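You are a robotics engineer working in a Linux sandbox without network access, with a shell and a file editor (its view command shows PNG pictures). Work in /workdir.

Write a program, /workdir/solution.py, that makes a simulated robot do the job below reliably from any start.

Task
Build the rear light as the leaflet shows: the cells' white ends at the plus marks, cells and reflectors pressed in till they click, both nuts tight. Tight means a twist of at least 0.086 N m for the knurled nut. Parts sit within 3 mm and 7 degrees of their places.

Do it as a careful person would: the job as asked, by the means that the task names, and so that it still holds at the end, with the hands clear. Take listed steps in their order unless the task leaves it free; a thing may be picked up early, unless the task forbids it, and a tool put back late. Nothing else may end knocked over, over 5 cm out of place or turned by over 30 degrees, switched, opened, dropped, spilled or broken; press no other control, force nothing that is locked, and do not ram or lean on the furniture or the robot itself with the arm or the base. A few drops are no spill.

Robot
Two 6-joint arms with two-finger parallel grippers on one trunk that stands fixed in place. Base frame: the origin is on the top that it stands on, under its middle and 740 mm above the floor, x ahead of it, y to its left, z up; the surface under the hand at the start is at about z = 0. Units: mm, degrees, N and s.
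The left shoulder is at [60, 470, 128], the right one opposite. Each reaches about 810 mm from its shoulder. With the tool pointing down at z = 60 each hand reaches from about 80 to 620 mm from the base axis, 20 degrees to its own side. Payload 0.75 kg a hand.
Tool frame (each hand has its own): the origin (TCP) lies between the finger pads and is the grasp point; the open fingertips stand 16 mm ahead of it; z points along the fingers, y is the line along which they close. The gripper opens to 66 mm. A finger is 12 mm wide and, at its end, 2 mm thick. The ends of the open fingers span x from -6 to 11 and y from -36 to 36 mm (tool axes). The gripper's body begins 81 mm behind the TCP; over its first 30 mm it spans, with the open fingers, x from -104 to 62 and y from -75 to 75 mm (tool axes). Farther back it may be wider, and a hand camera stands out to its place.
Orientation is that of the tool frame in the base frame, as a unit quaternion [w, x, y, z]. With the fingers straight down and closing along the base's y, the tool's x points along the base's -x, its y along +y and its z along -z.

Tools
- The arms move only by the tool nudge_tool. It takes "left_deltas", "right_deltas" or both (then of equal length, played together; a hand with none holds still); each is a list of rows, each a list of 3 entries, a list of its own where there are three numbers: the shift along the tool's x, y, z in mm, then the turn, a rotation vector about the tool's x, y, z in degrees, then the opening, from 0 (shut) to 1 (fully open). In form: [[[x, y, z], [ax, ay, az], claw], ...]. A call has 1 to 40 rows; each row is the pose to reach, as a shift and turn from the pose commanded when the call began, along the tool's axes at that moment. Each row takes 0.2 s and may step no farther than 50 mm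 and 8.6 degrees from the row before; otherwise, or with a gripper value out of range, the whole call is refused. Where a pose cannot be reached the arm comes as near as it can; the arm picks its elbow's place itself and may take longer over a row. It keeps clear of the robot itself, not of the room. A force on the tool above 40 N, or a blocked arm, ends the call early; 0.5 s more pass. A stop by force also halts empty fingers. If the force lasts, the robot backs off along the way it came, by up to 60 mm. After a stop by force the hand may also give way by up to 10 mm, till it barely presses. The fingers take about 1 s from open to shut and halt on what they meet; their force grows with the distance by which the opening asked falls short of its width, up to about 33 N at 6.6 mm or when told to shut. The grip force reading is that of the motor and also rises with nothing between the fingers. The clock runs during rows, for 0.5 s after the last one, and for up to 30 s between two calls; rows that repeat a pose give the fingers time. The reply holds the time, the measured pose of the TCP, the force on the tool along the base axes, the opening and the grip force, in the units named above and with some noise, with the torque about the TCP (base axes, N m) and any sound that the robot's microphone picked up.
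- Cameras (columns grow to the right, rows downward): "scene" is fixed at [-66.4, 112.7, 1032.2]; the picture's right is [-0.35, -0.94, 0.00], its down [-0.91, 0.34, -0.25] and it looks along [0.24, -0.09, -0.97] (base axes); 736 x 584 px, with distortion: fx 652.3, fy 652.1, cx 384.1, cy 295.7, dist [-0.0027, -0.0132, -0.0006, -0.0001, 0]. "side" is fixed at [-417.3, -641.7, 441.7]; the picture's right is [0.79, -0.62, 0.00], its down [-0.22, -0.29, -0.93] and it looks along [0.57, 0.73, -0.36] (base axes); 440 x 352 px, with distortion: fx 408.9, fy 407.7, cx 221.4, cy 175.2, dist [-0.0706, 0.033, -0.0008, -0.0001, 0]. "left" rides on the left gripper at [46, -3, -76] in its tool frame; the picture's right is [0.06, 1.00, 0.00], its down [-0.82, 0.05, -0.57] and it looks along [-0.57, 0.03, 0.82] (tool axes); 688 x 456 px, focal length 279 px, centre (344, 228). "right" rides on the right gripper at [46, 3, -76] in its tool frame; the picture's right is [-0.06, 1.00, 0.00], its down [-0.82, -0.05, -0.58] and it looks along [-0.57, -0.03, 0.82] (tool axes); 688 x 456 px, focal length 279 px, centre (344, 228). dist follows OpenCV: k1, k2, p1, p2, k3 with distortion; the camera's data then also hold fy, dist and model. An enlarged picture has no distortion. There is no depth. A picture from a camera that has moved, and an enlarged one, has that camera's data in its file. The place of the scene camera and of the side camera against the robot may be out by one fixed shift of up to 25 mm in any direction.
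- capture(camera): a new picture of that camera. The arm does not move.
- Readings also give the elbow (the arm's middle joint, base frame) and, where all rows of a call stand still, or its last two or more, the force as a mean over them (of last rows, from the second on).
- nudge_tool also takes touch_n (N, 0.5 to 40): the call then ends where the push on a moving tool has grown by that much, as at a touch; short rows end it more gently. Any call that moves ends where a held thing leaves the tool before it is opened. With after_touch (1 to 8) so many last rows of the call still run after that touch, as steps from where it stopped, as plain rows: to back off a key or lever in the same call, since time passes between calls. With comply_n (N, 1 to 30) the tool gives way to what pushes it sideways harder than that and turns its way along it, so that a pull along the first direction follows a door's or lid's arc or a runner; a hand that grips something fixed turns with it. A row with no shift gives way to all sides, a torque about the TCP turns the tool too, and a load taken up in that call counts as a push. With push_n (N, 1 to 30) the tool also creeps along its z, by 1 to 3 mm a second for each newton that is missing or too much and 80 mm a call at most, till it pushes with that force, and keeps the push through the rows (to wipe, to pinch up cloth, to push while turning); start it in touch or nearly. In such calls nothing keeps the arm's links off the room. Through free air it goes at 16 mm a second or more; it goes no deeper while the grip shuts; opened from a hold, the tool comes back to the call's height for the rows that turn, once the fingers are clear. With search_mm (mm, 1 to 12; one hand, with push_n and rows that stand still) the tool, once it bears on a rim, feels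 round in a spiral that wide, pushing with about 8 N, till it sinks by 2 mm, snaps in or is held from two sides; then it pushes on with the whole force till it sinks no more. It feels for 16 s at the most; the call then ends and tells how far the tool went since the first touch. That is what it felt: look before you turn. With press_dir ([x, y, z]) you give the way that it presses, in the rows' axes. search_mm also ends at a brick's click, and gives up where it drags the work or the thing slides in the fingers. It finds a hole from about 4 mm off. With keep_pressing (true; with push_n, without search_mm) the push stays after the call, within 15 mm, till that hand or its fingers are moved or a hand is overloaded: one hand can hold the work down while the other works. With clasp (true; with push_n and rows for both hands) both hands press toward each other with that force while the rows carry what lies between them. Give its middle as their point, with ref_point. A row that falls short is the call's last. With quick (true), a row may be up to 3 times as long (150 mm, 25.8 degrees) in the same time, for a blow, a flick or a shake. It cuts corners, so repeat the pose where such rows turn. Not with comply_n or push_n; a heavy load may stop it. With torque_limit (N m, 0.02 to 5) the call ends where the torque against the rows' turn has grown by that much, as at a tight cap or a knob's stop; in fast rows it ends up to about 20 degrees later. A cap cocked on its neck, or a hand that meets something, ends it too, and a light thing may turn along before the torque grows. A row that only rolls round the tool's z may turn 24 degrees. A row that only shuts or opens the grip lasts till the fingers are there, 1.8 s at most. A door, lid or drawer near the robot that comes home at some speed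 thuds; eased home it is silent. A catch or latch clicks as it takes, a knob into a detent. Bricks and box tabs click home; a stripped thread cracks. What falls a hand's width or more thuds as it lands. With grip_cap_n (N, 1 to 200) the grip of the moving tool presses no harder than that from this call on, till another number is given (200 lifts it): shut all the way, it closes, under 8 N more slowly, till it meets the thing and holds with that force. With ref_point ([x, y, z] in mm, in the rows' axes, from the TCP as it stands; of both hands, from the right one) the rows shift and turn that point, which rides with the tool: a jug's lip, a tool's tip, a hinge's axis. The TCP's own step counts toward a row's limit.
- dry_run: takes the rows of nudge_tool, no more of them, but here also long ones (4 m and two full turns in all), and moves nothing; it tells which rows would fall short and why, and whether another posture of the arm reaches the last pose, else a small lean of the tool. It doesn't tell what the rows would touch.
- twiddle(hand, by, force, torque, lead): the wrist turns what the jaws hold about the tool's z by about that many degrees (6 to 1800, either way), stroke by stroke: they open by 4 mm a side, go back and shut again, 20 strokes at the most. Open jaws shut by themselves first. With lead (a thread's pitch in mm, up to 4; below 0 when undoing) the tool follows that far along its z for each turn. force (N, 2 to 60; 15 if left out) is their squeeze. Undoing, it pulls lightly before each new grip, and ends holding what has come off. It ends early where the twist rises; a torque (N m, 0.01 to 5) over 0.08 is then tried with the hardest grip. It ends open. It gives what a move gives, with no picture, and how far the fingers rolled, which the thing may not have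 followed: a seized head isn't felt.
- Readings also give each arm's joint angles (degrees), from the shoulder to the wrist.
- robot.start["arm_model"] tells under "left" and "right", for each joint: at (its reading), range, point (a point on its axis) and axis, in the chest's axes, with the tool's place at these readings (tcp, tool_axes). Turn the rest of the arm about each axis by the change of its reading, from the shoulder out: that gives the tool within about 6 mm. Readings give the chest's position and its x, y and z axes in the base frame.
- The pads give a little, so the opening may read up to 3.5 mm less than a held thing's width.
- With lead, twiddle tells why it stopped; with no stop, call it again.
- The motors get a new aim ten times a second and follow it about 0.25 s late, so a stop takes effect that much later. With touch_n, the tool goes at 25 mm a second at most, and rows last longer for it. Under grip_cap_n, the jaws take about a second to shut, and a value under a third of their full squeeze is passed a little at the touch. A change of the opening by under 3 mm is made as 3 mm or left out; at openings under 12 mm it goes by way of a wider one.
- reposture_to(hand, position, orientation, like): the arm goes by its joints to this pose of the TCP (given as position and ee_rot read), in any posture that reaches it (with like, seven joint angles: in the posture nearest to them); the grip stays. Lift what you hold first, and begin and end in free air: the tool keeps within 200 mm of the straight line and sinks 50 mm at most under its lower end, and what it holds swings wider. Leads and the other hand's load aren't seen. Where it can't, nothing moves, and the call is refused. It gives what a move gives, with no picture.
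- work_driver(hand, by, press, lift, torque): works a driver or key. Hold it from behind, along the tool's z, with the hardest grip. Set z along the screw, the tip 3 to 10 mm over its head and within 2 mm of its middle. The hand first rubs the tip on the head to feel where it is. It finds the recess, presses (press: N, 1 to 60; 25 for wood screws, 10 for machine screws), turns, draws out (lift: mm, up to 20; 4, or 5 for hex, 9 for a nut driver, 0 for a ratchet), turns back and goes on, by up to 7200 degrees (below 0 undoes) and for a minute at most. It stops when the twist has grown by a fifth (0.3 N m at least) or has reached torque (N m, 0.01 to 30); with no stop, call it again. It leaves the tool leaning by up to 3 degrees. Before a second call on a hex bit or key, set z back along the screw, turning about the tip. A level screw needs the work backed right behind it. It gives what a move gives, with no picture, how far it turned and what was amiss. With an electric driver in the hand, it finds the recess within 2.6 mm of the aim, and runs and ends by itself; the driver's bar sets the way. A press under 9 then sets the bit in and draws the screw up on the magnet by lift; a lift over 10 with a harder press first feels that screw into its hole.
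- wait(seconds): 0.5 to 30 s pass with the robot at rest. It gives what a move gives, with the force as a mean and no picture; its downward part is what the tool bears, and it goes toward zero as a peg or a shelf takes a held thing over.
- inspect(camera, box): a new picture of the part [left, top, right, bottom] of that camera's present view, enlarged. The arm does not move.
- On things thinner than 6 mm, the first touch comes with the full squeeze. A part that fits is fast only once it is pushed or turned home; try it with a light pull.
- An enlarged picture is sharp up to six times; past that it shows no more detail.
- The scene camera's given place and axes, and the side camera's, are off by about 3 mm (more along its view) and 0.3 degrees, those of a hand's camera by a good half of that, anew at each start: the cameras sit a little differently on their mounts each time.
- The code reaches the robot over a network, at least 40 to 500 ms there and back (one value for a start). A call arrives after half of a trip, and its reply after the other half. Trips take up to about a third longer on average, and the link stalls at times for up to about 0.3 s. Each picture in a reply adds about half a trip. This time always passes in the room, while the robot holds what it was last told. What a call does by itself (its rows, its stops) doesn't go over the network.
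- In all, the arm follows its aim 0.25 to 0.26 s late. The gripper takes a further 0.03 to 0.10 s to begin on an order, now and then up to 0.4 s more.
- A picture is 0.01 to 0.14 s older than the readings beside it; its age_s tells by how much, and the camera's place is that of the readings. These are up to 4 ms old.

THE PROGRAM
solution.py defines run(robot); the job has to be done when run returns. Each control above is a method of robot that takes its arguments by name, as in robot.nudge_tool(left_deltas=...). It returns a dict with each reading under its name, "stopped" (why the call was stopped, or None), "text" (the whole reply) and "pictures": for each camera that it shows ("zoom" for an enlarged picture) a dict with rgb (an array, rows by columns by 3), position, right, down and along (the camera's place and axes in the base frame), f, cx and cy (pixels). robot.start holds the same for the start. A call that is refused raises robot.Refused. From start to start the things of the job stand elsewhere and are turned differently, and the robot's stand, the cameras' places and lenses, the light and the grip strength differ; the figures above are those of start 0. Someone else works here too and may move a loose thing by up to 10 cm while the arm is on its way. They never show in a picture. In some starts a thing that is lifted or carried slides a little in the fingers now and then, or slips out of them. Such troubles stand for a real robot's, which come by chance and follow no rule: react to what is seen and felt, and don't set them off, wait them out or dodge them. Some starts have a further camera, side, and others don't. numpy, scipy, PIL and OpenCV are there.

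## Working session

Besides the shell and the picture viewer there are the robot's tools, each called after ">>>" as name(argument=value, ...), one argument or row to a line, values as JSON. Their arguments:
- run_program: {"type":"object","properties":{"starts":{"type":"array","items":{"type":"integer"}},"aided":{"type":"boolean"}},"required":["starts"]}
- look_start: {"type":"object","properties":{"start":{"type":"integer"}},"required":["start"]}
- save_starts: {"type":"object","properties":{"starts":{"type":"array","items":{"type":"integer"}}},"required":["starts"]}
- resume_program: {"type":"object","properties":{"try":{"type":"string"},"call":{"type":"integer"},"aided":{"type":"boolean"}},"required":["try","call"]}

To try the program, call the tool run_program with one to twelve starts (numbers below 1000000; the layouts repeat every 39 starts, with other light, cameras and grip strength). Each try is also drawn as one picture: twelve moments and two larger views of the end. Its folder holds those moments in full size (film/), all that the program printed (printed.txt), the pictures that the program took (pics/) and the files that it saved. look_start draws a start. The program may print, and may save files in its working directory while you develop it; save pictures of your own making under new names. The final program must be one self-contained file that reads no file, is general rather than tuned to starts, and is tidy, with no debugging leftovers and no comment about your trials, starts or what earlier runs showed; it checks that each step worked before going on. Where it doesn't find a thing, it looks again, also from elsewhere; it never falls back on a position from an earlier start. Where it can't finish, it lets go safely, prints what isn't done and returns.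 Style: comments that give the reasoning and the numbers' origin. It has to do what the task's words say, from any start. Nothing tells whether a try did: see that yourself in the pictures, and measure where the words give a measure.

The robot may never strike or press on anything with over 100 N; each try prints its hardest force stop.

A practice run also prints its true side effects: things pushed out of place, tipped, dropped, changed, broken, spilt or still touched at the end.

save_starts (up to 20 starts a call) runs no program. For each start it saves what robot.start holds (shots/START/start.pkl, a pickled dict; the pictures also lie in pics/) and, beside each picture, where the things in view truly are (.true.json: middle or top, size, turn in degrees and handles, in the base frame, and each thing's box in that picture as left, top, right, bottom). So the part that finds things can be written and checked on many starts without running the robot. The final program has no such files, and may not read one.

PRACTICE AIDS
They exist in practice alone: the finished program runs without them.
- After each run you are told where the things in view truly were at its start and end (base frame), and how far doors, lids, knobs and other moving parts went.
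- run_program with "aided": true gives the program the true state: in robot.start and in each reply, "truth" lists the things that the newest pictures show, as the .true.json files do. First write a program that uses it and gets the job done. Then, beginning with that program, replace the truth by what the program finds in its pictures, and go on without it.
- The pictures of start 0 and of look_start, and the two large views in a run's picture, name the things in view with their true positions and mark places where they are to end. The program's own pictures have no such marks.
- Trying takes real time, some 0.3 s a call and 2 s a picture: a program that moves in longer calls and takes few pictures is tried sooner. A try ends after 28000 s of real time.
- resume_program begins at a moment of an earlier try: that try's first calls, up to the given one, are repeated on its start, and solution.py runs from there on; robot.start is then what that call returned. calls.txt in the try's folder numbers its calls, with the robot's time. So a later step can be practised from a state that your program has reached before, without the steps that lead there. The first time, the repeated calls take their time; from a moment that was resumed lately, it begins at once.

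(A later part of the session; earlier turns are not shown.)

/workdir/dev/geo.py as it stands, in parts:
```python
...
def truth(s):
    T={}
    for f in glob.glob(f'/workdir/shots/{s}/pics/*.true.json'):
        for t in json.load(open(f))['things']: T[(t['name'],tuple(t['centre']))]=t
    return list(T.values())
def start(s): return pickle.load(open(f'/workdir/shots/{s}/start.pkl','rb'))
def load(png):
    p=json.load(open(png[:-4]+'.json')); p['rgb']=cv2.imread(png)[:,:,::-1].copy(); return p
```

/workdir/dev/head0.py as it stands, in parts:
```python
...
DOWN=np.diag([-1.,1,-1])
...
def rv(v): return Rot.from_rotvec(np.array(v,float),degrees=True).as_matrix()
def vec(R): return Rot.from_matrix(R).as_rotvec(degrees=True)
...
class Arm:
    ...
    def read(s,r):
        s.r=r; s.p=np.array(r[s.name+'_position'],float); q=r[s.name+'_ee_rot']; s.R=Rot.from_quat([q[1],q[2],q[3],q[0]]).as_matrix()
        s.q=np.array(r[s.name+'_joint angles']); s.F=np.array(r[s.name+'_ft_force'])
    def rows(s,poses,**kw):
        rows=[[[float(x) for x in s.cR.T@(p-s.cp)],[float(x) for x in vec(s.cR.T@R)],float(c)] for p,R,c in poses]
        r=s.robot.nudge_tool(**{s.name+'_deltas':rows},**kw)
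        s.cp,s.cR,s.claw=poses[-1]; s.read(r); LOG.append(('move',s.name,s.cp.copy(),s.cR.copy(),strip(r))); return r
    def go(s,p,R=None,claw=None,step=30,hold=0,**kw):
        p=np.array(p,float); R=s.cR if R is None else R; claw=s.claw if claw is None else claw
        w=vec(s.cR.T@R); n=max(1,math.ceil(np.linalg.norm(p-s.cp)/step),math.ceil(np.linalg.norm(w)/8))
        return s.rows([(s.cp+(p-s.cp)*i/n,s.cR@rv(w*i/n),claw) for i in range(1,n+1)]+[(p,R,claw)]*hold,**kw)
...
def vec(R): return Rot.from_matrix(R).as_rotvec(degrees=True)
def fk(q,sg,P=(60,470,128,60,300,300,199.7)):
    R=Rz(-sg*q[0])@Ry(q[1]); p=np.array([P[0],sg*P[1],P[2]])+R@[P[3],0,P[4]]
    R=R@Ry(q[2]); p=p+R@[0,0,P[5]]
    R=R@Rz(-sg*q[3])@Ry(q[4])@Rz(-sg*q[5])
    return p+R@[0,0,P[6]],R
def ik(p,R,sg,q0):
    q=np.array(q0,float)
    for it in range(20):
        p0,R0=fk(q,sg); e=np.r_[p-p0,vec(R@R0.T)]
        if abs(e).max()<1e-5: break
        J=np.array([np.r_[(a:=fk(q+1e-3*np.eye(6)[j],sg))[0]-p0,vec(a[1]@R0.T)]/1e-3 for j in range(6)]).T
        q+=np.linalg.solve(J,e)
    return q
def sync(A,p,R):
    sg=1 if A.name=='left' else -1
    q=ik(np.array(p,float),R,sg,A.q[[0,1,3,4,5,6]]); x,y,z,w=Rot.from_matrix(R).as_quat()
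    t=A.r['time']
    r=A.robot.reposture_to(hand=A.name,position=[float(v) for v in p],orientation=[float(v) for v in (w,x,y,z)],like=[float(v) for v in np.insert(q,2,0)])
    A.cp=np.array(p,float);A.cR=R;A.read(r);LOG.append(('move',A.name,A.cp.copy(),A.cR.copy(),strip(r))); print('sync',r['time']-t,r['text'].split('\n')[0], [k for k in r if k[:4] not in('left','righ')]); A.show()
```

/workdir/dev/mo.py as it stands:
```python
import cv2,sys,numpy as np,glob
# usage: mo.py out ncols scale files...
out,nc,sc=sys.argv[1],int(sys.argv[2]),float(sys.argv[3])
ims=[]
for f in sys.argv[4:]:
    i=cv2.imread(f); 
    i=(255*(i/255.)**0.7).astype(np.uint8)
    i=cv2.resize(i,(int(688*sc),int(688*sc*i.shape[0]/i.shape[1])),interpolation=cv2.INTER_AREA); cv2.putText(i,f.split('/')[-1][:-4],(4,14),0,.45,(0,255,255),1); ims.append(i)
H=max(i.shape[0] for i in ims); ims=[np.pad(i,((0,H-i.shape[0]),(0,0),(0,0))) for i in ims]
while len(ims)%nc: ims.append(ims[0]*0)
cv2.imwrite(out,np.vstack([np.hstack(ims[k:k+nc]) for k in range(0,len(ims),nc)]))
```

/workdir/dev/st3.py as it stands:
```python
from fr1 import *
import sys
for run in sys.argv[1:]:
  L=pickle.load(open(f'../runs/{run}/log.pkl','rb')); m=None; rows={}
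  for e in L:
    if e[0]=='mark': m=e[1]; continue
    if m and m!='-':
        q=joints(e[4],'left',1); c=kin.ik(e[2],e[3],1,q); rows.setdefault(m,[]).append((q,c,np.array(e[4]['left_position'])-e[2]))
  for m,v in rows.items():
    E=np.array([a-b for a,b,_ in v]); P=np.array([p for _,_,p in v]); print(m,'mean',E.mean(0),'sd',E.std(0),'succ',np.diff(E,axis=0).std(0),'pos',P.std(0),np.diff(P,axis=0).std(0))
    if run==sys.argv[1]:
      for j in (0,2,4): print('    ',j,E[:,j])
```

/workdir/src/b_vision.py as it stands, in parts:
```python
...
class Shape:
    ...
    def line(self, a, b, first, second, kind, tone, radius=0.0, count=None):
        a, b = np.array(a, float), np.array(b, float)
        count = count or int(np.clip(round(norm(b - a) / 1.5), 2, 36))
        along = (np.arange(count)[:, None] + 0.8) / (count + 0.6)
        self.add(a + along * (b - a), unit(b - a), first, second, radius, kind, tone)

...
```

```bash
cd /workdir/dev && python3 st3.py 010_start12 010_start29
```

```text
big fast mean [-0.12  0.29  0.24 -0.23  0.09 -0.23] sd [0.08 0.15 0.28 0.09 0.27 0.12] succ [0.1  0.22 0.41 0.16 0.4  0.17] pos [0.61 0.47 0.54] [0.62 0.54 0.61]
     0 [-0.08 -0.04 -0.04 -0.07 -0.01 -0.17 -0.16 -0.12  0.07 -0.24 -0.14 -0.16 -0.16 -0.14 -0.19 -0.15 -0.25 -0.2  -0.12 -0.09]
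     2 [-0.02  0.07  0.45 -0.28 -0.31  0.44  0.23  0.66  0.1   0.36  0.08  0.23  0.53  0.6   0.44  0.33 -0.25  0.54  0.17  0.35]
     4 [ 0.36  0.41 -0.2   0.36  0.57 -0.16  0.13 -0.28  0.29  0.1   0.34  0.27 -0.23 -0.16 -0.2  -0.05  0.46 -0.26  0.08  0.01]
big smooth mean [-0.27  0.33  0.4  -0.36 -0.05 -0.23] sd [0.07 0.11 0.15 0.09 0.15 0.1 ] succ [0.11 0.17 0.22 0.15 0.24 0.14] pos [0.49 0.31 0.64] [0.61 0.38 1.03]
     0 [-0.21 -0.18 -0.28 -0.24 -0.25 -0.19 -0.22 -0.28 -0.36 -0.25 -0.34 -0.28 -0.28 -0.19 -0.36 -0.36 -0.2  -0.13 -0.43 -0.3 ]
     2 [0.42 0.46 0.41 0.67 0.48 0.22 0.05 0.44 0.47 0.14 0.49 0.64 0.36 0.49 0.36 0.44 0.47 0.3  0.49 0.14]
     4 [-0.05 -0.16 -0.   -0.29 -0.14  0.07  0.16  0.02 -0.13  0.27 -0.25 -0.27 -0.06 -0.11 -0.08 -0.02 -0.03  0.12 -0.26  0.2 ]
small fast mean [-0.37  0.22  0.52 -0.31 -0.1  -0.47] sd [0.09 0.18 0.31 0.07 0.24 0.11] succ [0.08 0.21 0.37 0.09 0.28 0.11] pos [0.8  0.55 0.77] [0.74 0.58 0.69]
     0 [-0.19 -0.35 -0.35 -0.33 -0.3  -0.43 -0.35 -0.31 -0.36 -0.37 -0.36 -0.39 -0.35 -0.37 -0.23 -0.37 -0.41 -0.42 -0.58 -0.57]
     2 [0.49 0.07 0.24 0.29 1.06 0.58 0.45 0.66 0.27 0.86 0.89 0.75 0.96 0.71 0.25 0.11 0.29 0.31 0.22 1.04]
     4 [-0.16  0.08  0.23  0.15 -0.51 -0.14  0.08 -0.07  0.15 -0.11 -0.4  -0.35 -0.47 -0.21  0.11  0.13  0.06 -0.07  0.01 -0.6 ]
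small ramp mean [-0.44  0.16  0.74 -0.47 -0.34 -0.53] sd [0.06 0.1  0.2  0.13 0.15 0.16] succ [0.08 0.16 0.28 0.16 0.2  0.23] pos [0.59 0.38 0.54] [0.59 0.38 0.79]
     0 [-0.44 -0.52 -0.29 -0.37 -0.47 -0.36 -0.36 -0.47 -0.51 -0.53 -0.44 -0.47 -0.43 -0.38 -0.45 -0.45 -0.44 -0.41 -0.48 -0.55]
     2 [0.81 0.65 0.6  0.88 0.67 0.38 0.9  0.32 0.69 0.76 0.54 0.6  0.82 0.94 0.96 0.8  0.59 1.12 0.98 0.77]
     4 [-0.48 -0.25 -0.19 -0.49 -0.34 -0.07 -0.4  -0.07 -0.21 -0.26 -0.22 -0.21 -0.46 -0.36 -0.49 -0.37 -0.26 -0.62 -0.53 -0.44]
dither mean [-0.36  0.78  1.04 -0.45 -0.32 -0.38] sd [0.04 0.06 0.11 0.1  0.15 0.08] succ [0.05 0.05 0.17 0.13 0.22 0.15] pos [0.45 0.48 0.8 ] [0.62 0.58 0.9 ]
     0 [-0.34 -0.43 -0.31 -0.3  -0.31 -0.37 -0.33 -0.41 -0.36 -0.36 -0.36 -0.3  -0.4  -0.39 -0.41 -0.4  -0.39 -0.35 -0.35 -0.39]
     2 [1.   1.17 1.1  1.19 0.82 0.99 0.95 0.94 0.86 1.23 1.01 0.98 1.01 1.14 1.06 1.1  0.93 1.16 1.2  0.98]
     4 [-0.2  -0.53 -0.5  -0.43 -0.35 -0.18 -0.12 -0.29 -0.15 -0.63 -0.24 -0.29 -0.17 -0.36 -0.18 -0.38 -0.33 -0.26 -0.59 -0.27]
big fast mean [-0.09  0.24  0.35 -0.25  0.01 -0.24] sd [0.06 0.13 0.24 0.11 0.2  0.17] succ [0.09 0.16 0.33 0.19 0.29 0.21] pos [0.53 0.6  0.73] [0.84 0.89 0.72]
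big smooth mean [-0.3   0.25  0.6  -0.24 -0.14 -0.34] sd [0.05 0.15 0.27 0.12 0.2  0.11] succ [0.06 0.17 0.38 0.15 0.29 0.17] pos [0.63 0.44 1.  ] [0.74 0.57 1.48]
small fast mean [-0.32  0.23  0.43 -0.48 -0.03 -0.47] sd [0.08 0.2  0.43 0.08 0.28 0.18] succ [0.09 0.2  0.44 0.09 0.33 0.16] pos [0.75 0.75 0.84] [0.66 0.8  1.13]
small ramp mean [-0.46  0.3   0.56 -0.41 -0.16 -0.57] sd [0.08 0.14 0.22 0.11 0.15 0.14] succ [0.09 0.16 0.24 0.15 0.19 0.2 ] pos [0.72 0.34 0.82] [0.85 0.35 1.17]
dither mean [-0.38  0.83  1.04 -0.33 -0.44 -0.38] sd [0.06 0.09 0.15 0.07 0.19 0.07] succ [0.08 0.08 0.21 0.1  0.28 0.09] pos [0.36 0.57 1.11] [0.53 0.68 1.31]
```

```bash
cd /workdir && cat dev/head0.py > solution.py && cat >> solution.py <<'EOF'
def run(robot):
    A=Arm(robot,'left'); sg=1
    sync(A,[245,135,100],DOWN)
    A.go([245,135,30],DOWN,claw=0,hold=4); A.go([245,135,12],DOWN,step=4,hold=2)
    def sh(t): print(t,A.cp.round(2),A.p,A.q,A.r.get('left_mean force'),A.r['left_torque'])
    for i in range(10): A.go(A.cp,hold=7); sh('hold')
    for i in range(6): A.read(robot.wait(seconds=2)); sh('wait')
    for i in range(20): A.go(A.cp-[0,0,.2],hold=9); sh('step')
    for i in range(10): A.go(A.cp+[0,0,2]); A.go(A.cp-[0,0,2],hold=9); sh('back')
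    A.go([245,135,100],DOWN)
    H=np.array([300,10,140.])
    def probe(t):
        for k in range(3):
            A.go(H+[20,20,30],DOWN); A.go(H,DOWN,step=10); print(t,(A.p-H).round(1),vec(A.R@DOWN.T).round(2),A.q)
    probe('a')
    q=ik(H,DOWN,sg,A.q[[0,1,3,4,5,6]]); s=np.array([1,1,1,1,-1,1.]); small=np.array([.8,2.2,1.5,1.2,1.5,1.5])
    for i in range(30): A.rows([fk(q+s*.04*i-s*small*p,sg)+(0,) for p in (1,1,0)])
    probe('b')
    for i in range(30): A.go(H+[.04*i,.04*i,0],DOWN)
    probe('c')
    for i in range(30): A.go(H,rv([.04*i,.04*i,.04*i])@DOWN)
    probe('d')
    sync(A,H,DOWN); probe('e')
    print(robot.dry_run(left_deltas=[[[-300,0,0],[0,0,0],0]])['text'])
EOF
```

```text
(no output)
```

>>> run_program(
  starts=[12],
)

```text
start 12: the program ran to its end; ended at 249 s after 182 calls; force stops 0; side effects: none; picture: runs/011_start12/film.png
truly, at the start (base frame, mm): diode board middle [259.0, -195.0, 7.0], turned 114.0 degrees; mirror cup middle [177.0, 207.0, 5.0], turned -32.0 degrees; light cover middle [194.0, -330.0, 11.0], turned 122.0 degrees; battery cell middle [387.0, 94.0, 7.0], turned -94.0 degrees; prism reflector middle [331.0, -208.0, 5.0], turned -60.0 degrees; knurled nut middle [374.0, -59.0, 6.0], turned -133.0 degrees; battery cell middle [438.0, -74.0, 7.0], turned -52.0 degrees; prism reflector middle [380.0, -294.0, 5.0], turned -160.0 degrees; knurled nut middle [414.0, -199.0, 6.0], turned -86.0 degrees
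truly, at the end (base frame, mm): diode board middle [259.0, -195.0, 7.0], turned 114.0 degrees; mirror cup middle [177.0, 207.0, 5.0], turned -32.0 degrees; light cover middle [194.0, -330.0, 11.0], turned 122.0 degrees; battery cell middle [387.0, 94.0, 7.0], turned -94.0 degrees; prism reflector middle [331.0, -208.0, 5.0], turned -60.0 degrees; knurled nut middle [374.0, -59.0, 6.0], turned -133.0 degrees; battery cell middle [438.0, -74.0, 7.0], turned -52.0 degrees; prism reflector middle [380.0, -294.0, 5.0], turned -160.0 degrees; knurled nut middle [414.0, -199.0, 6.0], turned -86.0 degrees; rear light leaflet middle [621.0, -88.0, 133.0], turned -84.0 degrees
]
back [245. 135.   8.] [244.6 136.   15.7] [ 61.1  16.8   0.  110.6   0.   52.6  61. ] [-4.83, 7.67, 24.72] [0.21, 0.04, 0.02]
back [245. 135.   8.] [244.6 136.   15.7] [ 61.1  16.8   0.  110.6   0.   52.6  61. ] [-4.63, 8.2, 26.85] [0.24, 0.1, 0.01]
back [245. 135.   8.] [244.6 136.   15.7] [ 61.1  16.8   0.  110.7   0.   52.6  61. ] [-4.79, 8.33, 24.24] [0.17, 0.01, 0.03]
back [245. 135.   8.] [244.6 136.   15.7] [ 61.1  16.8   0.  110.7   0.   52.6  61. ] [-5.55, 10.66, 26.56] [0.09, 0.05, 0.04]
back [245. 135.   8.] [244.6 136.   15.7] [ 61.1  16.8   0.  110.7   0.   52.6  61. ] [-4.93, 8.6, 26.54] [0.2, 0.1, 0.02]
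back [245. 135.   8.] [244.6 135.9  15.7] [ 61.1  16.8   0.  110.7   0.   52.6  61. ] [-4.92, 8.45, 24.27] [0.09, 0.02, 0.04]
back [245. 135.   8.] [244.6 135.9  15.7] [ 61.1  16.8   0.  110.7   0.   52.6  61. ] [-5.62, 10.53, 23.93] [-0.06, -0.02, 0.05]
back [245. 135.   8.] [244.6 135.9  15.7] [ 61.1  16.8   0.  110.7   0.   52.6  61. ] [-5.1, 8.88, 26.34] [0.21, 0.06, 0.04]
a [ 0.6  1.2 -2.6] [ 0.69  0.34 -0.11] [62.3 35.   0.  55.5  0.  90.3 62.2]
a [ 0.7  1.3 -3.1] [ 0.69  0.34 -0.11] [62.3 34.9  0.  55.7  0.  90.2 62.2]
a [ 0.4  1.6 -4.3] [0.8  0.34 0.  ] [62.3 35.   0.  55.8  0.  90.1 62.2]
b [ 1.4  2.  -4.2] [0.46 0.11 0.11] [62.3 34.7  0.  56.3 -0.1 89.5 62.4]
b [ 2.   1.6 -4.1] [0.46 0.11 0.11] [62.2 34.8  0.  56.1 -0.1 89.6 62.3]
b [ 1.3  1.8 -4.1] [0.57 0.11 0.11] [62.3 34.7  0.  56.3 -0.1 89.6 62.4]
c [ 1.   1.6 -3.5] [0.57 0.   0.23] [62.3 34.7  0.  56.2 -0.2 89.7 62.5]
c [ 1.5  0.9 -3.8] [0.57 0.   0.23] [62.3 34.9  0.  55.7 -0.2 89.9 62.5]
c [ 1.   1.4 -4.3] [ 0.57  0.   -0.23] [62.4 34.8  0.  56.2 -0.2 89.6 62.1]
d [ 1.   0.9 -3.5] [0.46 0.11 0.11] [62.3 34.7  0.  56.1 -0.1 89.6 62.4]
d [ 1.2  1.  -3.9] [0.46 0.11 0.11] [62.3 34.8  0.  56.1 -0.1 89.6 62.3]
d [ 1.4  1.1 -4.9] [0.46 0.11 0.11] [62.3 34.8  0.  56.2 -0.1 89.5 62.4]
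sync 0.700000000000017 time: 241.8 ['stopped', 'text', 'time', 'chest position', 'chest axes', 'pictures']
 t 241.8 cmd [300.  10. 140.] err [ 1.2  1.  -5.8] rot [0.6 0.2 0.2] q [62.3 34.9  0.  56.2 -0.1 89.5 62.4] F [-0.7  2.1  1.5] None
e [ 0.8  1.7 -3. ] [0.34 0.11 0.11] [62.3 34.6  0.  56.2 -0.1 89.6 62.4]
e [ 0.8  1.8 -4.7] [0.46 0.11 0.11] [62.3 34.6  0.  56.5 -0.1 89.5 62.4]
e [ 0.9  1.7 -3.8] [0.46 0.11 0.11] [62.3 34.6  0.  56.4 -0.1 89.4 62.4]
left hand would fall short: row 1 (row 1: the arm is stretched; short by 206.0 mm and 0.0 degrees; no clear posture reaches the last pose from here)
```

```bash
cd /workdir && cut -c1-330 runs/011_start12/printed.txt
```

```text
sync 2.0 time: 2.0 ['stopped', 'text', 'time', 'chest position', 'chest axes', 'pictures']
 t 2.0 cmd [245. 135. 100.] err [ 0.2  0.8 -1.4] rot [ 0.5  0.2 -0.1] q [ 61.    9.3   0.  103.5   0.   67.7  60.8] F [ 1.2 -2.3  4.1] None
hold [245. 135.  12.] [244.7 136.   15.7] [ 61.   17.    0.  110.3   0.   53.1  60.9] [-1.49, 3.5, 19.64] [0.27, 0.16, 0.03]
hold [245. 135.  12.] [244.7 136.   15.7] [ 61.   17.    0.  110.4   0.   53.   61. ] [-1.98, 4.02, 19.2] [0.27, 0.15, 0.02]
hold [245. 135.  12.] [244.7 136.   15.7] [ 61.   17.    0.  110.4   0.   53.   61. ] [-2.15, 4.26, 19.2] [0.28, 0.12, 0.03]
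hold [245. 135.  12.] [244.7 136.   15.7] [ 61.   17.    0.  110.4   0.   53.   61. ] [-2.31, 4.59, 19.19] [0.25, 0.12, 0.01]
hold [245. 135.  12.] [244.7 136.   15.7] [ 61.   17.    0.  110.4   0.   53.   61. ] [-2.55, 4.63, 19.04] [0.21, 0.08, 0.02]
hold [245. 135.  12.] [244.7 136.   15.7] [ 61.1  17.    0.  110.4   0.   52.9  61. ] [-2.32, 5.13, 18.81] [0.18, 0.07, 0.03]
hold [245. 135.  12.] [244.7 136.   15.7] [ 61.1  17.    0.  110.4   0.   52.9  61. ] [-2.82, 5.28, 18.88] [0.19, 0.09, 0.04]
hold [245. 135.  12.] [244.7 136.   15.7] [ 61.1  16.9   0.  110.5   0.   52.9  61. ] [-2.79, 5.43, 18.73] [0.16, 0.07, 0.0]
hold [245. 135.  12.] [244.7 136.   15.7] [ 61.1  16.9   0.  110.5   0.   52.9  61. ] [-2.81, 5.68, 18.85] [0.15, 0.03, 0.02]
hold [245. 135.  12.] [244.7 136.   15.7] [ 61.1  16.9   0.  110.5   0.   52.9  61. ] [-2.94, 5.52, 18.7] [0.14, 0.05, -0.01]
wait [245. 135.  12.] [244.7 136.   15.7] [ 61.1  16.9   0.  110.5   0.   52.9  61. ] [-2.86, 5.99, 18.65] [0.12, 0.06, 0.01]
wait [245. 135.  12.] [244.7 136.   15.7] [ 61.1  16.9   0.  110.5   0.   52.9  61. ] [-2.97, 5.83, 18.42] [0.1, 0.05, 0.02]
wait [245. 135.  12.] [244.7 136.   15.7] [ 61.1  16.9   0.  110.5   0.   52.9  61. ] [-3.13, 6.21, 18.35] [0.11, 0.03, 0.05]
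wait [245. 135.  12.] [244.7 136.   15.7] [ 61.1  16.9   0.  110.5   0.   52.9  61. ] [-3.12, 6.18, 18.18] [0.1, 0.0, 0.01]
wait [245. 135.  12.] [244.7 136.   15.7] [ 61.1  16.9   0.  110.5   0.   52.8  61. ] [-3.27, 6.17, 18.23] [0.09, 0.04, 0.04]
wait [245. 135.  12.] [244.7 136.   15.7] [ 61.1  16.9   0.  110.5   0.   52.8  61. ] [-3.2, 6.29, 18.42] [0.05, 0.06, 0.07]
step [245.  135.   11.8] [244.7 136.   15.7] [ 61.1  16.9   0.  110.5   0.   52.8  61. ] [-2.98, 6.51, 17.85] [0.04, 0.02, 0.03]
step [245.  135.   11.6] [244.7 136.   15.7] [ 61.1  16.9   0.  110.5   0.   52.8  61. ] [-3.23, 6.3, 18.28] [0.03, 0.03, 0.0]
step [245.  135.   11.4] [244.7 136.   15.7] [ 61.1  16.9   0.  110.5   0.   52.8  61. ] [-3.66, 6.53, 18.25] [0.02, 0.01, 0.03]
step [245.  135.   11.2] [244.7 136.   15.7] [ 61.1  16.9   0.  110.5   0.   52.8  61. ] [-3.25, 6.55, 18.12] [0.06, 0.01, 0.01]
step [245. 135.  11.] [244.7 136.   15.7] [ 61.1  16.9   0.  110.5   0.   52.8  61. ] [-3.58, 6.39, 18.18] [0.03, 0.03, 0.07]
step [245.  135.   10.8] [244.7 136.   15.7] [ 61.1  16.9   0.  110.5   0.   52.8  61. ] [-3.52, 6.86, 20.55] [0.12, 0.07, 0.02]
step [245.  135.   10.6] [244.7 136.   15.7] [ 61.1  16.9   0.  110.5   0.   52.8  61. ] [-3.45, 7.15, 20.59] [0.1, 0.04, 0.02]
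step [245.  135.   10.4] [244.7 136.   15.7] [ 61.1  16.9   0.  110.5   0.   52.8  61. ] [-3.8, 7.11, 20.52] [0.13, 0.0, 0.0]
step [245.  135.   10.2] [244.7 136.   15.7] [ 61.1  16.9   0.  110.5   0.   52.8  61. ] [-3.73, 7.43, 20.51] [0.11, 0.05, 0.03]
step [245. 135.  10.] [244.6 136.   15.7] [ 61.1  16.9   0.  110.5   0.   52.8  61. ] [-3.9, 7.74, 22.83] [0.12, 0.03, 0.05]
step [245.  135.    9.8] [244.6 136.   15.7] [ 61.1  16.9   0.  110.5   0.   52.8  61. ] [-4.13, 7.67, 22.88] [0.13, 0.02, 0.06]
step [245.  135.    9.6] [244.6 136.   15.7] [ 61.1  16.9   0.  110.6   0.   52.8  61. ] [-4.46, 8.18, 22.97] [0.12, 0.06, 0.06]
step [245.  135.    9.4] [244.6 136.   15.7] [ 61.1  16.9   0.  110.6   0.   52.7  61. ] [-4.56, 8.43, 25.06] [0.19, 0.07, 0.02]
step [245.  135.    9.2] [244.6 136.   15.7] [ 61.1  16.9   0.  110.6   0.   52.7  61. ] [-4.59, 8.66, 25.4] [0.18, 0.08, 0.04]
step [245. 135.   9.] [244.6 136.   15.7] [ 61.1  16.9   0.  110.6   0.   52.7  61. ] [-4.6, 8.73, 24.91] [0.16, 0.04, 0.03]
step [245.  135.    8.8] [244.6 136.   15.7] [ 61.1  16.9   0.  110.6   0.   52.7  61. ] [-4.64, 9.13, 25.11] [0.15, 0.07, 0.06]
step [245.  135.    8.6] [244.6 136.   15.7] [ 61.1  16.9   0.  110.6   0.   52.7  61. ] [-5.0, 9.19, 24.95] [0.11, 0.02, 0.05]
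step [245.  135.    8.4] [244.6 136.   15.7] [ 61.1  16.9   0.  110.6   0.   52.7  61. ] [-4.83, 9.19, 24.93] [0.15, 0.05, 0.01]
step [245.  135.    8.2] [244.6 136.   15.7] [ 61.1  16.9   0.  110.6   0.   52.7  61. ] [-4.89, 9.48, 24.87] [0.08, 0.04, 0.05]
step [245. 135.   8.] [244.6 136.   15.7] [ 61.1  16.9   0.  110.6   0.   52.7  61. ] [-4.95, 9.4, 24.95] [0.09, 0.02, 0.01]
back [245. 135.   8.] [244.6 136.   15.7] [ 61.1  16.9   0.  110.6   0.   52.7  61. ] [-4.89, 9.48, 24.63] [0.11, 0.03, 0.05]
back [245. 135.   8.] [244.6 136.   15.7] [ 61.1  16.8   0.  110.6   0.   52.6  61. ] [-4.48, 7.63, 24.76] [0.2, 0.06, 0.03]
back [245. 135.   8.] [244.6 136.   15.7] [ 61.1  16.8   0.  110.6   0.   52.6  61. ] [-4.83, 7.67, 24.72] [0.21, 0.04, 0.02]
back [245. 135.   8.] [244.6 136.   15.7] [ 61.1  16.8   0.  110.6   0.   52.6  61. ] [-4.63, 8.2, 26.85] [0.24, 0.1, 0.01]
back [245. 135.   8.] [244.6 136.   15.7] [ 61.1  16.8   0.  110.7   0.   52.6  61. ] [-4.79, 8.33, 24.24] [0.17, 0.01, 0.03]
back [245. 135.   8.] [244.6 136.   15.7] [ 61.1  16.8   0.  110.7   0.   52.6  61. ] [-5.55, 10.66, 26.56] [0.09, 0.05, 0.04]
back [245. 135.   8.] [244.6 136.   15.7] [ 61.1  16.8   0.  110.7   0.   52.6  61. ] [-4.93, 8.6, 26.54] [0.2, 0.1, 0.02]
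back [245. 135.   8.] [244.6 135.9  15.7] [ 61.1  16.8   0.  110.7   0.   52.6  61. ] [-4.92, 8.45, 24.27] [0.09, 0.02, 0.04]
back [245. 135.   8.] [244.6 135.9  15.7] [ 61.1  16.8   0.  110.7   0.   52.6  61. ] [-5.62, 10.53, 23.93] [-0.06, -0.02, 0.05]
back [245. 135.   8.] [244.6 135.9  15.7] [ 61.1  16.8   0.  110.7   0.   52.6  61. ] [-5.1, 8.88, 26.34] [0.21, 0.06, 0.04]
a [ 0.6  1.2 -2.6] [ 0.69  0.34 -0.11] [62.3 35.   0.  55.5  0.  90.3 62.2]
a [ 0.7  1.3 -3.1] [ 0.69  0.34 -0.11] [62.3 34.9  0.  55.7  0.  90.2 62.2]
a [ 0.4  1.6 -4.3] [0.8  0.34 0.  ] [62.3 35.   0.  55.8  0.  90.1 62.2]
b [ 1.4  2.  -4.2] [0.46 0.11 0.11] [62.3 34.7  0.  56.3 -0.1 89.5 62.4]
b [ 2.   1.6 -4.1] [0.46 0.11 0.11] [62.2 34.8  0.  56.1 -0.1 89.6 62.3]
b [ 1.3  1.8 -4.1] [0.57 0.11 0.11] [62.3 34.7  0.  56.3 -0.1 89.6 62.4]
c [ 1.   1.6 -3.5] [0.57 0.   0.23] [62.3 34.7  0.  56.2 -0.2 89.7 62.5]
c [ 1.5  0.9 -3.8] [0.57 0.   0.23] [62.3 34.9  0.  55.7 -0.2 89.9 62.5]
c [ 1.   1.4 -4.3] [ 0.57  0.   -0.23] [62.4 34.8  0.  56.2 -0.2 89.6 62.1]
d [ 1.   0.9 -3.5] [0.46 0.11 0.11] [62.3 34.7  0.  56.1 -0.1 89.6 62.4]
d [ 1.2  1.  -3.9] [0.46 0.11 0.11] [62.3 34.8  0.  56.1 -0.1 89.6 62.3]
d [ 1.4  1.1 -4.9] [0.46 0.11 0.11] [62.3 34.8  0.  56.2 -0.1 89.5 62.4]
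sync 0.700000000000017 time: 241.8 ['stopped', 'text', 'time', 'chest position', 'chest axes', 'pictures']
 t 241.8 cmd [300.  10. 140.] err [ 1.2  1.  -5.8] rot [0.6 0.2 0.2] q [62.3 34.9  0.  56.2 -0.1 89.5 62.4] F [-0.7  2.1  1.5] None
e [ 0.8  1.7 -3. ] [0.34 0.11 0.11] [62.3 34.6  0.  56.2 -0.1 89.6 62.4]
e [ 0.8  1.8 -4.7] [0.46 0.11 0.11] [62.3 34.6  0.  56.5 -0.1 89.5 62.4]
e [ 0.9  1.7 -3.8] [0.46 0.11 0.11] [62.3 34.6  0.  56.4 -0.1 89.4 62.4]
left hand would fall short: row 1 (row 1: the arm is stretched; short by 206.0 mm and 0.0 degrees; no clear posture reaches the last pose from here)
```

```bash
cd /workdir && cat dev/head0.py > solution.py && cat >> solution.py <<'EOF'
def run(robot):
    A=Arm(robot,'left'); sg=1
    sync(A,[245.5,135.5,100],DOWN)
    A.go([245.5,135.5,30],DOWN,claw=0,hold=4); A.go([245.5,135.5,11.5],DOWN,step=4,hold=2)
    robot.wait(seconds=30)
    out=[]
    def sh(t):
        r=robot.wait(seconds=1); out.append((t,A.cp.copy(),vec(A.cR@DOWN.T),r['left_mean force'],r['left_torque'],A.p,A.q))
    for i in range(14): A.go(A.cp+[0,0,1.7]); A.go(A.cp-[0,0,1.7],hold=1); sh('back')
    for i in range(14): A.go(A.cp+[0,0,.05]); A.go(A.cp-[0,0,.05],hold=1); sh('tiny')
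    for i in range(40): A.go(A.cp-[0,0,.1],hold=1); sh('down')
    for i in range(40): A.go(A.cp+[0,0,.1],hold=1); sh('up')
    for i in range(30): A.go(A.cp+[0,.1,0],hold=1); sh('y')
    for i in range(30): A.go(A.cp-[0,.1,0],hold=1); sh('-y')
    for i in range(30): A.go(A.cp,rv([.03,0,0])@A.cR,hold=1); sh('rx')
    for i in range(30): A.go(A.cp,rv([-.03,0,0])@A.cR,hold=1); sh('-rx')
    A.go([245,135,100],DOWN)
    pickle.dump(out,open('out.pkl','wb'))
EOF
cat > dev/st4.py <<'EOF'
import pickle,numpy as np,cv2,sys
out=pickle.load(open(f'/workdir/runs/{sys.argv[1]}/out.pkl','rb'))
F=np.array([o[3] for o in out]); img=np.full((700,1500,3),255,np.uint8)
for k,c in enumerate(((0,0,220),(0,160,0),(220,0,0))):
    P=np.c_[20+np.arange(len(F))*6.3,520-F[:,k]*16].astype(int)
    for i in range(len(P)):
        cv2.circle(img,tuple(P[i]),2,c,-1)
        if i: cv2.line(img,tuple(P[i-1]),tuple(P[i]),c,1)
for i,o in enumerate(out):
    if i==0 or out[i-1][0]!=o[0]: cv2.line(img,(int(17+i*6.3),0),(int(17+i*6.3),700),(150,150,150)); cv2.putText(img,o[0],(int(20+i*6.3),15),0,.5,(0,0,0))
cv2.imwrite('/workdir/dev/a.png',img)
for i in range(1,len(out)):
    d=F[i]-F[i-1]
    if abs(d).max()>.8: print(out[i][0],out[i][1].round(2),out[i][2].round(2),d.round(1))
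EOF
```

```text
(no output)
```

>>> run_program(
  starts=[12],
)

```text
start 12: the program ran to its end; ended at 633 s after 489 calls; force stops 0; side effects: none; picture: runs/012_start12/film.png
truly, at the start (base frame, mm): diode board middle [259.0, -195.0, 7.0], turned 114.0 degrees; mirror cup middle [177.0, 207.0, 5.0], turned -32.0 degrees; light cover middle [194.0, -330.0, 11.0], turned 122.0 degrees; battery cell middle [387.0, 94.0, 7.0], turned -94.0 degrees; prism reflector middle [331.0, -208.0, 5.0], turned -60.0 degrees; knurled nut middle [374.0, -59.0, 6.0], turned -133.0 degrees; battery cell middle [438.0, -74.0, 7.0], turned -52.0 degrees; prism reflector middle [380.0, -294.0, 5.0], turned -160.0 degrees; knurled nut middle [414.0, -199.0, 6.0], turned -86.0 degrees
truly, at the end (base frame, mm): diode board middle [259.0, -195.0, 7.0], turned 114.0 degrees; mirror cup middle [177.0, 207.0, 5.0], turned -32.0 degrees; light cover middle [194.0, -330.0, 11.0], turned 122.0 degrees; battery cell middle [387.0, 94.0, 7.0], turned -94.0 degrees; prism reflector middle [331.0, -208.0, 5.0], turned -60.0 degrees; knurled nut middle [374.0, -59.0, 6.0], turned -133.0 degrees; battery cell middle [438.0, -74.0, 7.0], turned -52.0 degrees; prism reflector middle [380.0, -294.0, 5.0], turned -160.0 degrees; knurled nut middle [414.0, -199.0, 6.0], turned -86.0 degrees; rear light leaflet middle [621.0, -88.0, 133.0], turned -84.0 degrees
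sync 2.0 time: 2.0 ['stopped', 'text', 'time', 'chest position', 'chest axes', 'pictures']
 t 2.0 cmd [245.5 135.5 100. ] err [ 0.4  1.2 -0.8] rot [ 0.5  0.2 -0.1] q [ 60.9   9.2   0.  103.5   0.   67.8  60.7] F [ 1.1 -2.3  4.2] None
```

```bash
cd /workdir && python3 dev/st4.py 012_start12
```

```text
back [245.5 135.5  11.5] [0. 0. 0.] [-0.6  1.9  0.1]
back [245.5 135.5  11.5] [0. 0. 0.] [ 0.6 -2.  -0. ]
back [245.5 135.5  11.5] [0. 0. 0.] [-0.6  2.4 -0.1]
back [245.5 135.5  11.5] [0. 0. 0.] [ 0.7 -1.8  0.2]
down [245.5 135.5  11.1] [0. 0. 0.] [-0.1  0.2  2.6]
down [245.5 135.5  10.1] [0. 0. 0.] [-0.3 -0.   2.3]
down [245.5 135.5   9. ] [0. 0. 0.] [-0.2  0.2  2.7]
down [245.5 135.5   8.1] [0. 0. 0.] [-0.4  0.4  2.9]
up [245.5 135.5   8.3] [0. 0. 0.] [-0.2  0.1 -2.7]
up [245.5 135.5   9.4] [0. 0. 0.] [-0.1 -0.  -2.5]
up [245.5 135.5  10.2] [0. 0. 0.] [ 0.3 -0.1 -2.7]
up [245.5 135.5  11.2] [0. 0. 0.] [ 0.  -0.4 -2.4]
y [245.5 136.3  11.5] [0. 0. 0.] [ 2.3 -5.3  0.1]
y [245.5 137.8  11.5] [0. 0. 0.] [ 2.7 -5.1  0. ]
-y [245.5 137.5  11.5] [0. 0. 0.] [-2.6  5.8  0.3]
-y [245.5 136.2  11.5] [0. 0. 0.] [-0.5  2.2  0. ]
-y [245.5 135.9  11.5] [0. 0. 0.] [-1.9  2.8  0.4]
rx [245.5 135.5  11.5] [0.57 0.   0.  ] [-1.6  3.4 -1.6]
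rx [245.5 135.5  11.5] [0.84 0.   0.  ] [-1.4  2.5 -1.2]
rx [245.5 135.5  11.5] [0.87 0.   0.  ] [ 0.4 -1.   0.4]
-rx [245.5 135.5  11.5] [0.48 0.   0.  ] [ 2.1 -3.8  1.6]
-rx [245.5 135.5  11.5] [0.45 0.   0.  ] [-0.7  0.8 -0.4]
```

View /workdir/dev/a.png

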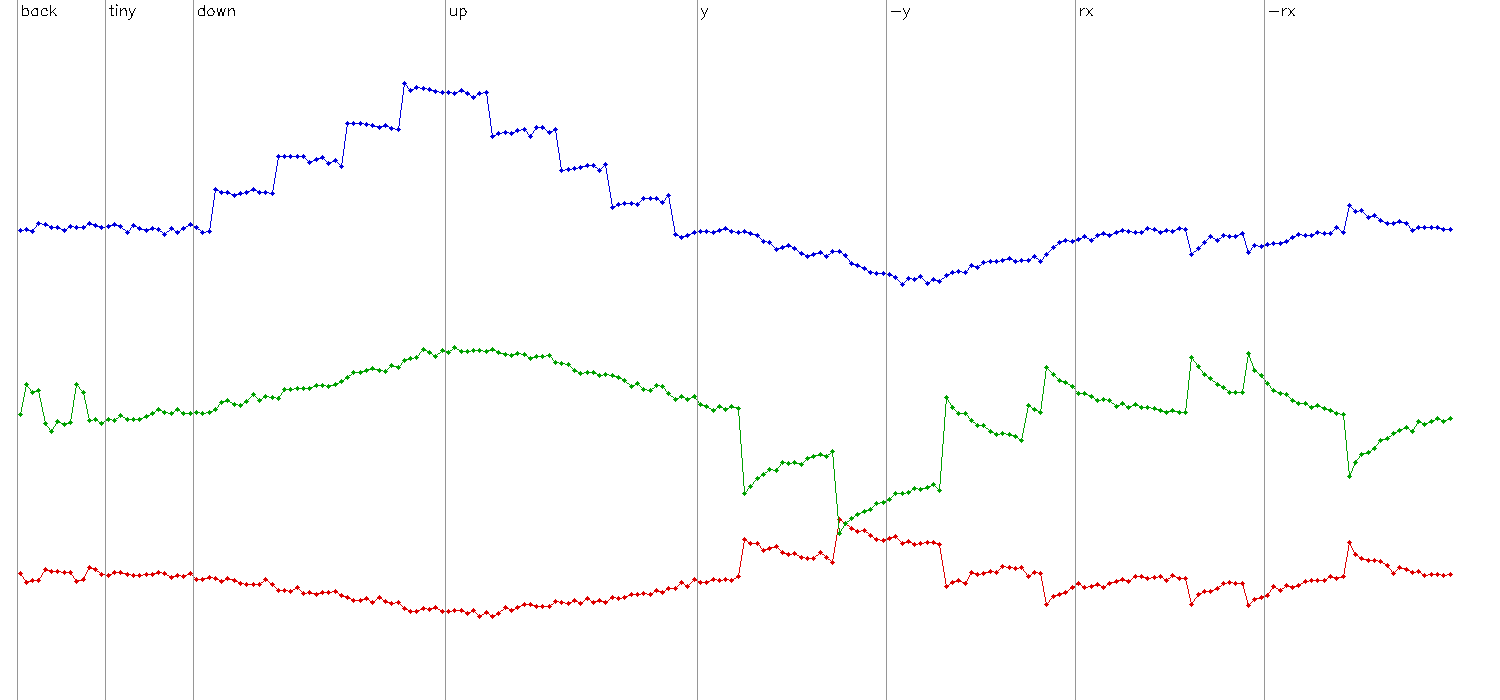

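```bash
cd /workdir && ls shots/*/pics/000_side.png | head -30 | tr '\n' ' '; python3 dev/mo.py dev/a.png 3 0.75 $(ls shots/{0,1,2,3,4,5,6,7,8,9,10,11,12,13}/pics/000_side.png 2>/dev/null | head -9); cd dev; python3 - <<'EOF'
import geo,numpy as np
np.set_printoptions(linewidth=200,suppress=True,precision=0)
P=np.array([geo.start(s)['left_position']+geo.start(s)['right_position'] for s in range(39)]); print(P.min(0),P.max(0))
C=np.array([geo.start(s)['pictures']['scene']['position'] for s in range(39)]); print(C.min(0),C.max(0))
D={}
for s in range(39):
    for t in geo.truth(s): D.setdefault(t['name'],[]).append(t['centre']+[t['yaw']])
for k,v in D.items(): v=np.array(v); print(k,len(v),v.min(0),v.max(0))
EOF
```

```text
shots/0/pics/000_side.png shots/1/pics/000_side.png shots/10/pics/000_side.png shots/11/pics/000_side.png shots/12/pics/000_side.png shots/13/pics/000_side.png shots/14/pics/000_side.png shots/15/pics/000_side.png shots/16/pics/000_side.png shots/17/pics/000_side.png shots/18/pics/000_side.png shots/19/pics/000_side.png shots/2/pics/000_side.png shots/20/pics/000_side.png shots/21/pics/000_side.png shots/22/pics/000_side.png shots/23/pics/000_side.png shots/24/pics/000_side.png shots/25/pics/000_side.png shots/26/pics/000_side.png shots/27/pics/000_side.png shots/28/pics/000_side.png shots/29/pics/000_side.png shots/3/pics/000_side.png shots/30/pics/000_side.png shots/31/pics/000_side.png shots/32/pics/000_side.png shots/33/pics/000_side.png shots/34/pics/000_side.png shots/35/pics/000_side.png [ 272.    4.  235.  267. -460.  236.] [397. 471. 323. 425. -31. 337.]
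[-227. -455.  928.] [ 370.  222. 1418.]
diode board 39 [  -1. -195.    7. -180.] [466. 346.   7. 165.]
mirror cup 39 [  50.  -80.    5. -180.] [486. 414.   5. 179.]
light cover 39 [ 194. -376.   11. -161.] [442.  87.  11. 175.]
battery cell 78 [ 101.  -74.    7. -178.] [571. 378.  13. 170.]
prism reflector 78 [   3. -487.    5. -176.] [408. -65.   5. 178.]
knurled nut 78 [  45. -309.    6. -169.] [414.  46.   6. 166.]
rear light leaflet 35 [ 482. -125.  133. -102.] [633. 139. 133. -79.]
lens wipe box 8 [560. 325.  38. -94.] [660. 425.  38. -94.]
carrier clip box 4 [560. 450.  55. -88.] [660. 550.  55. -88.]
```

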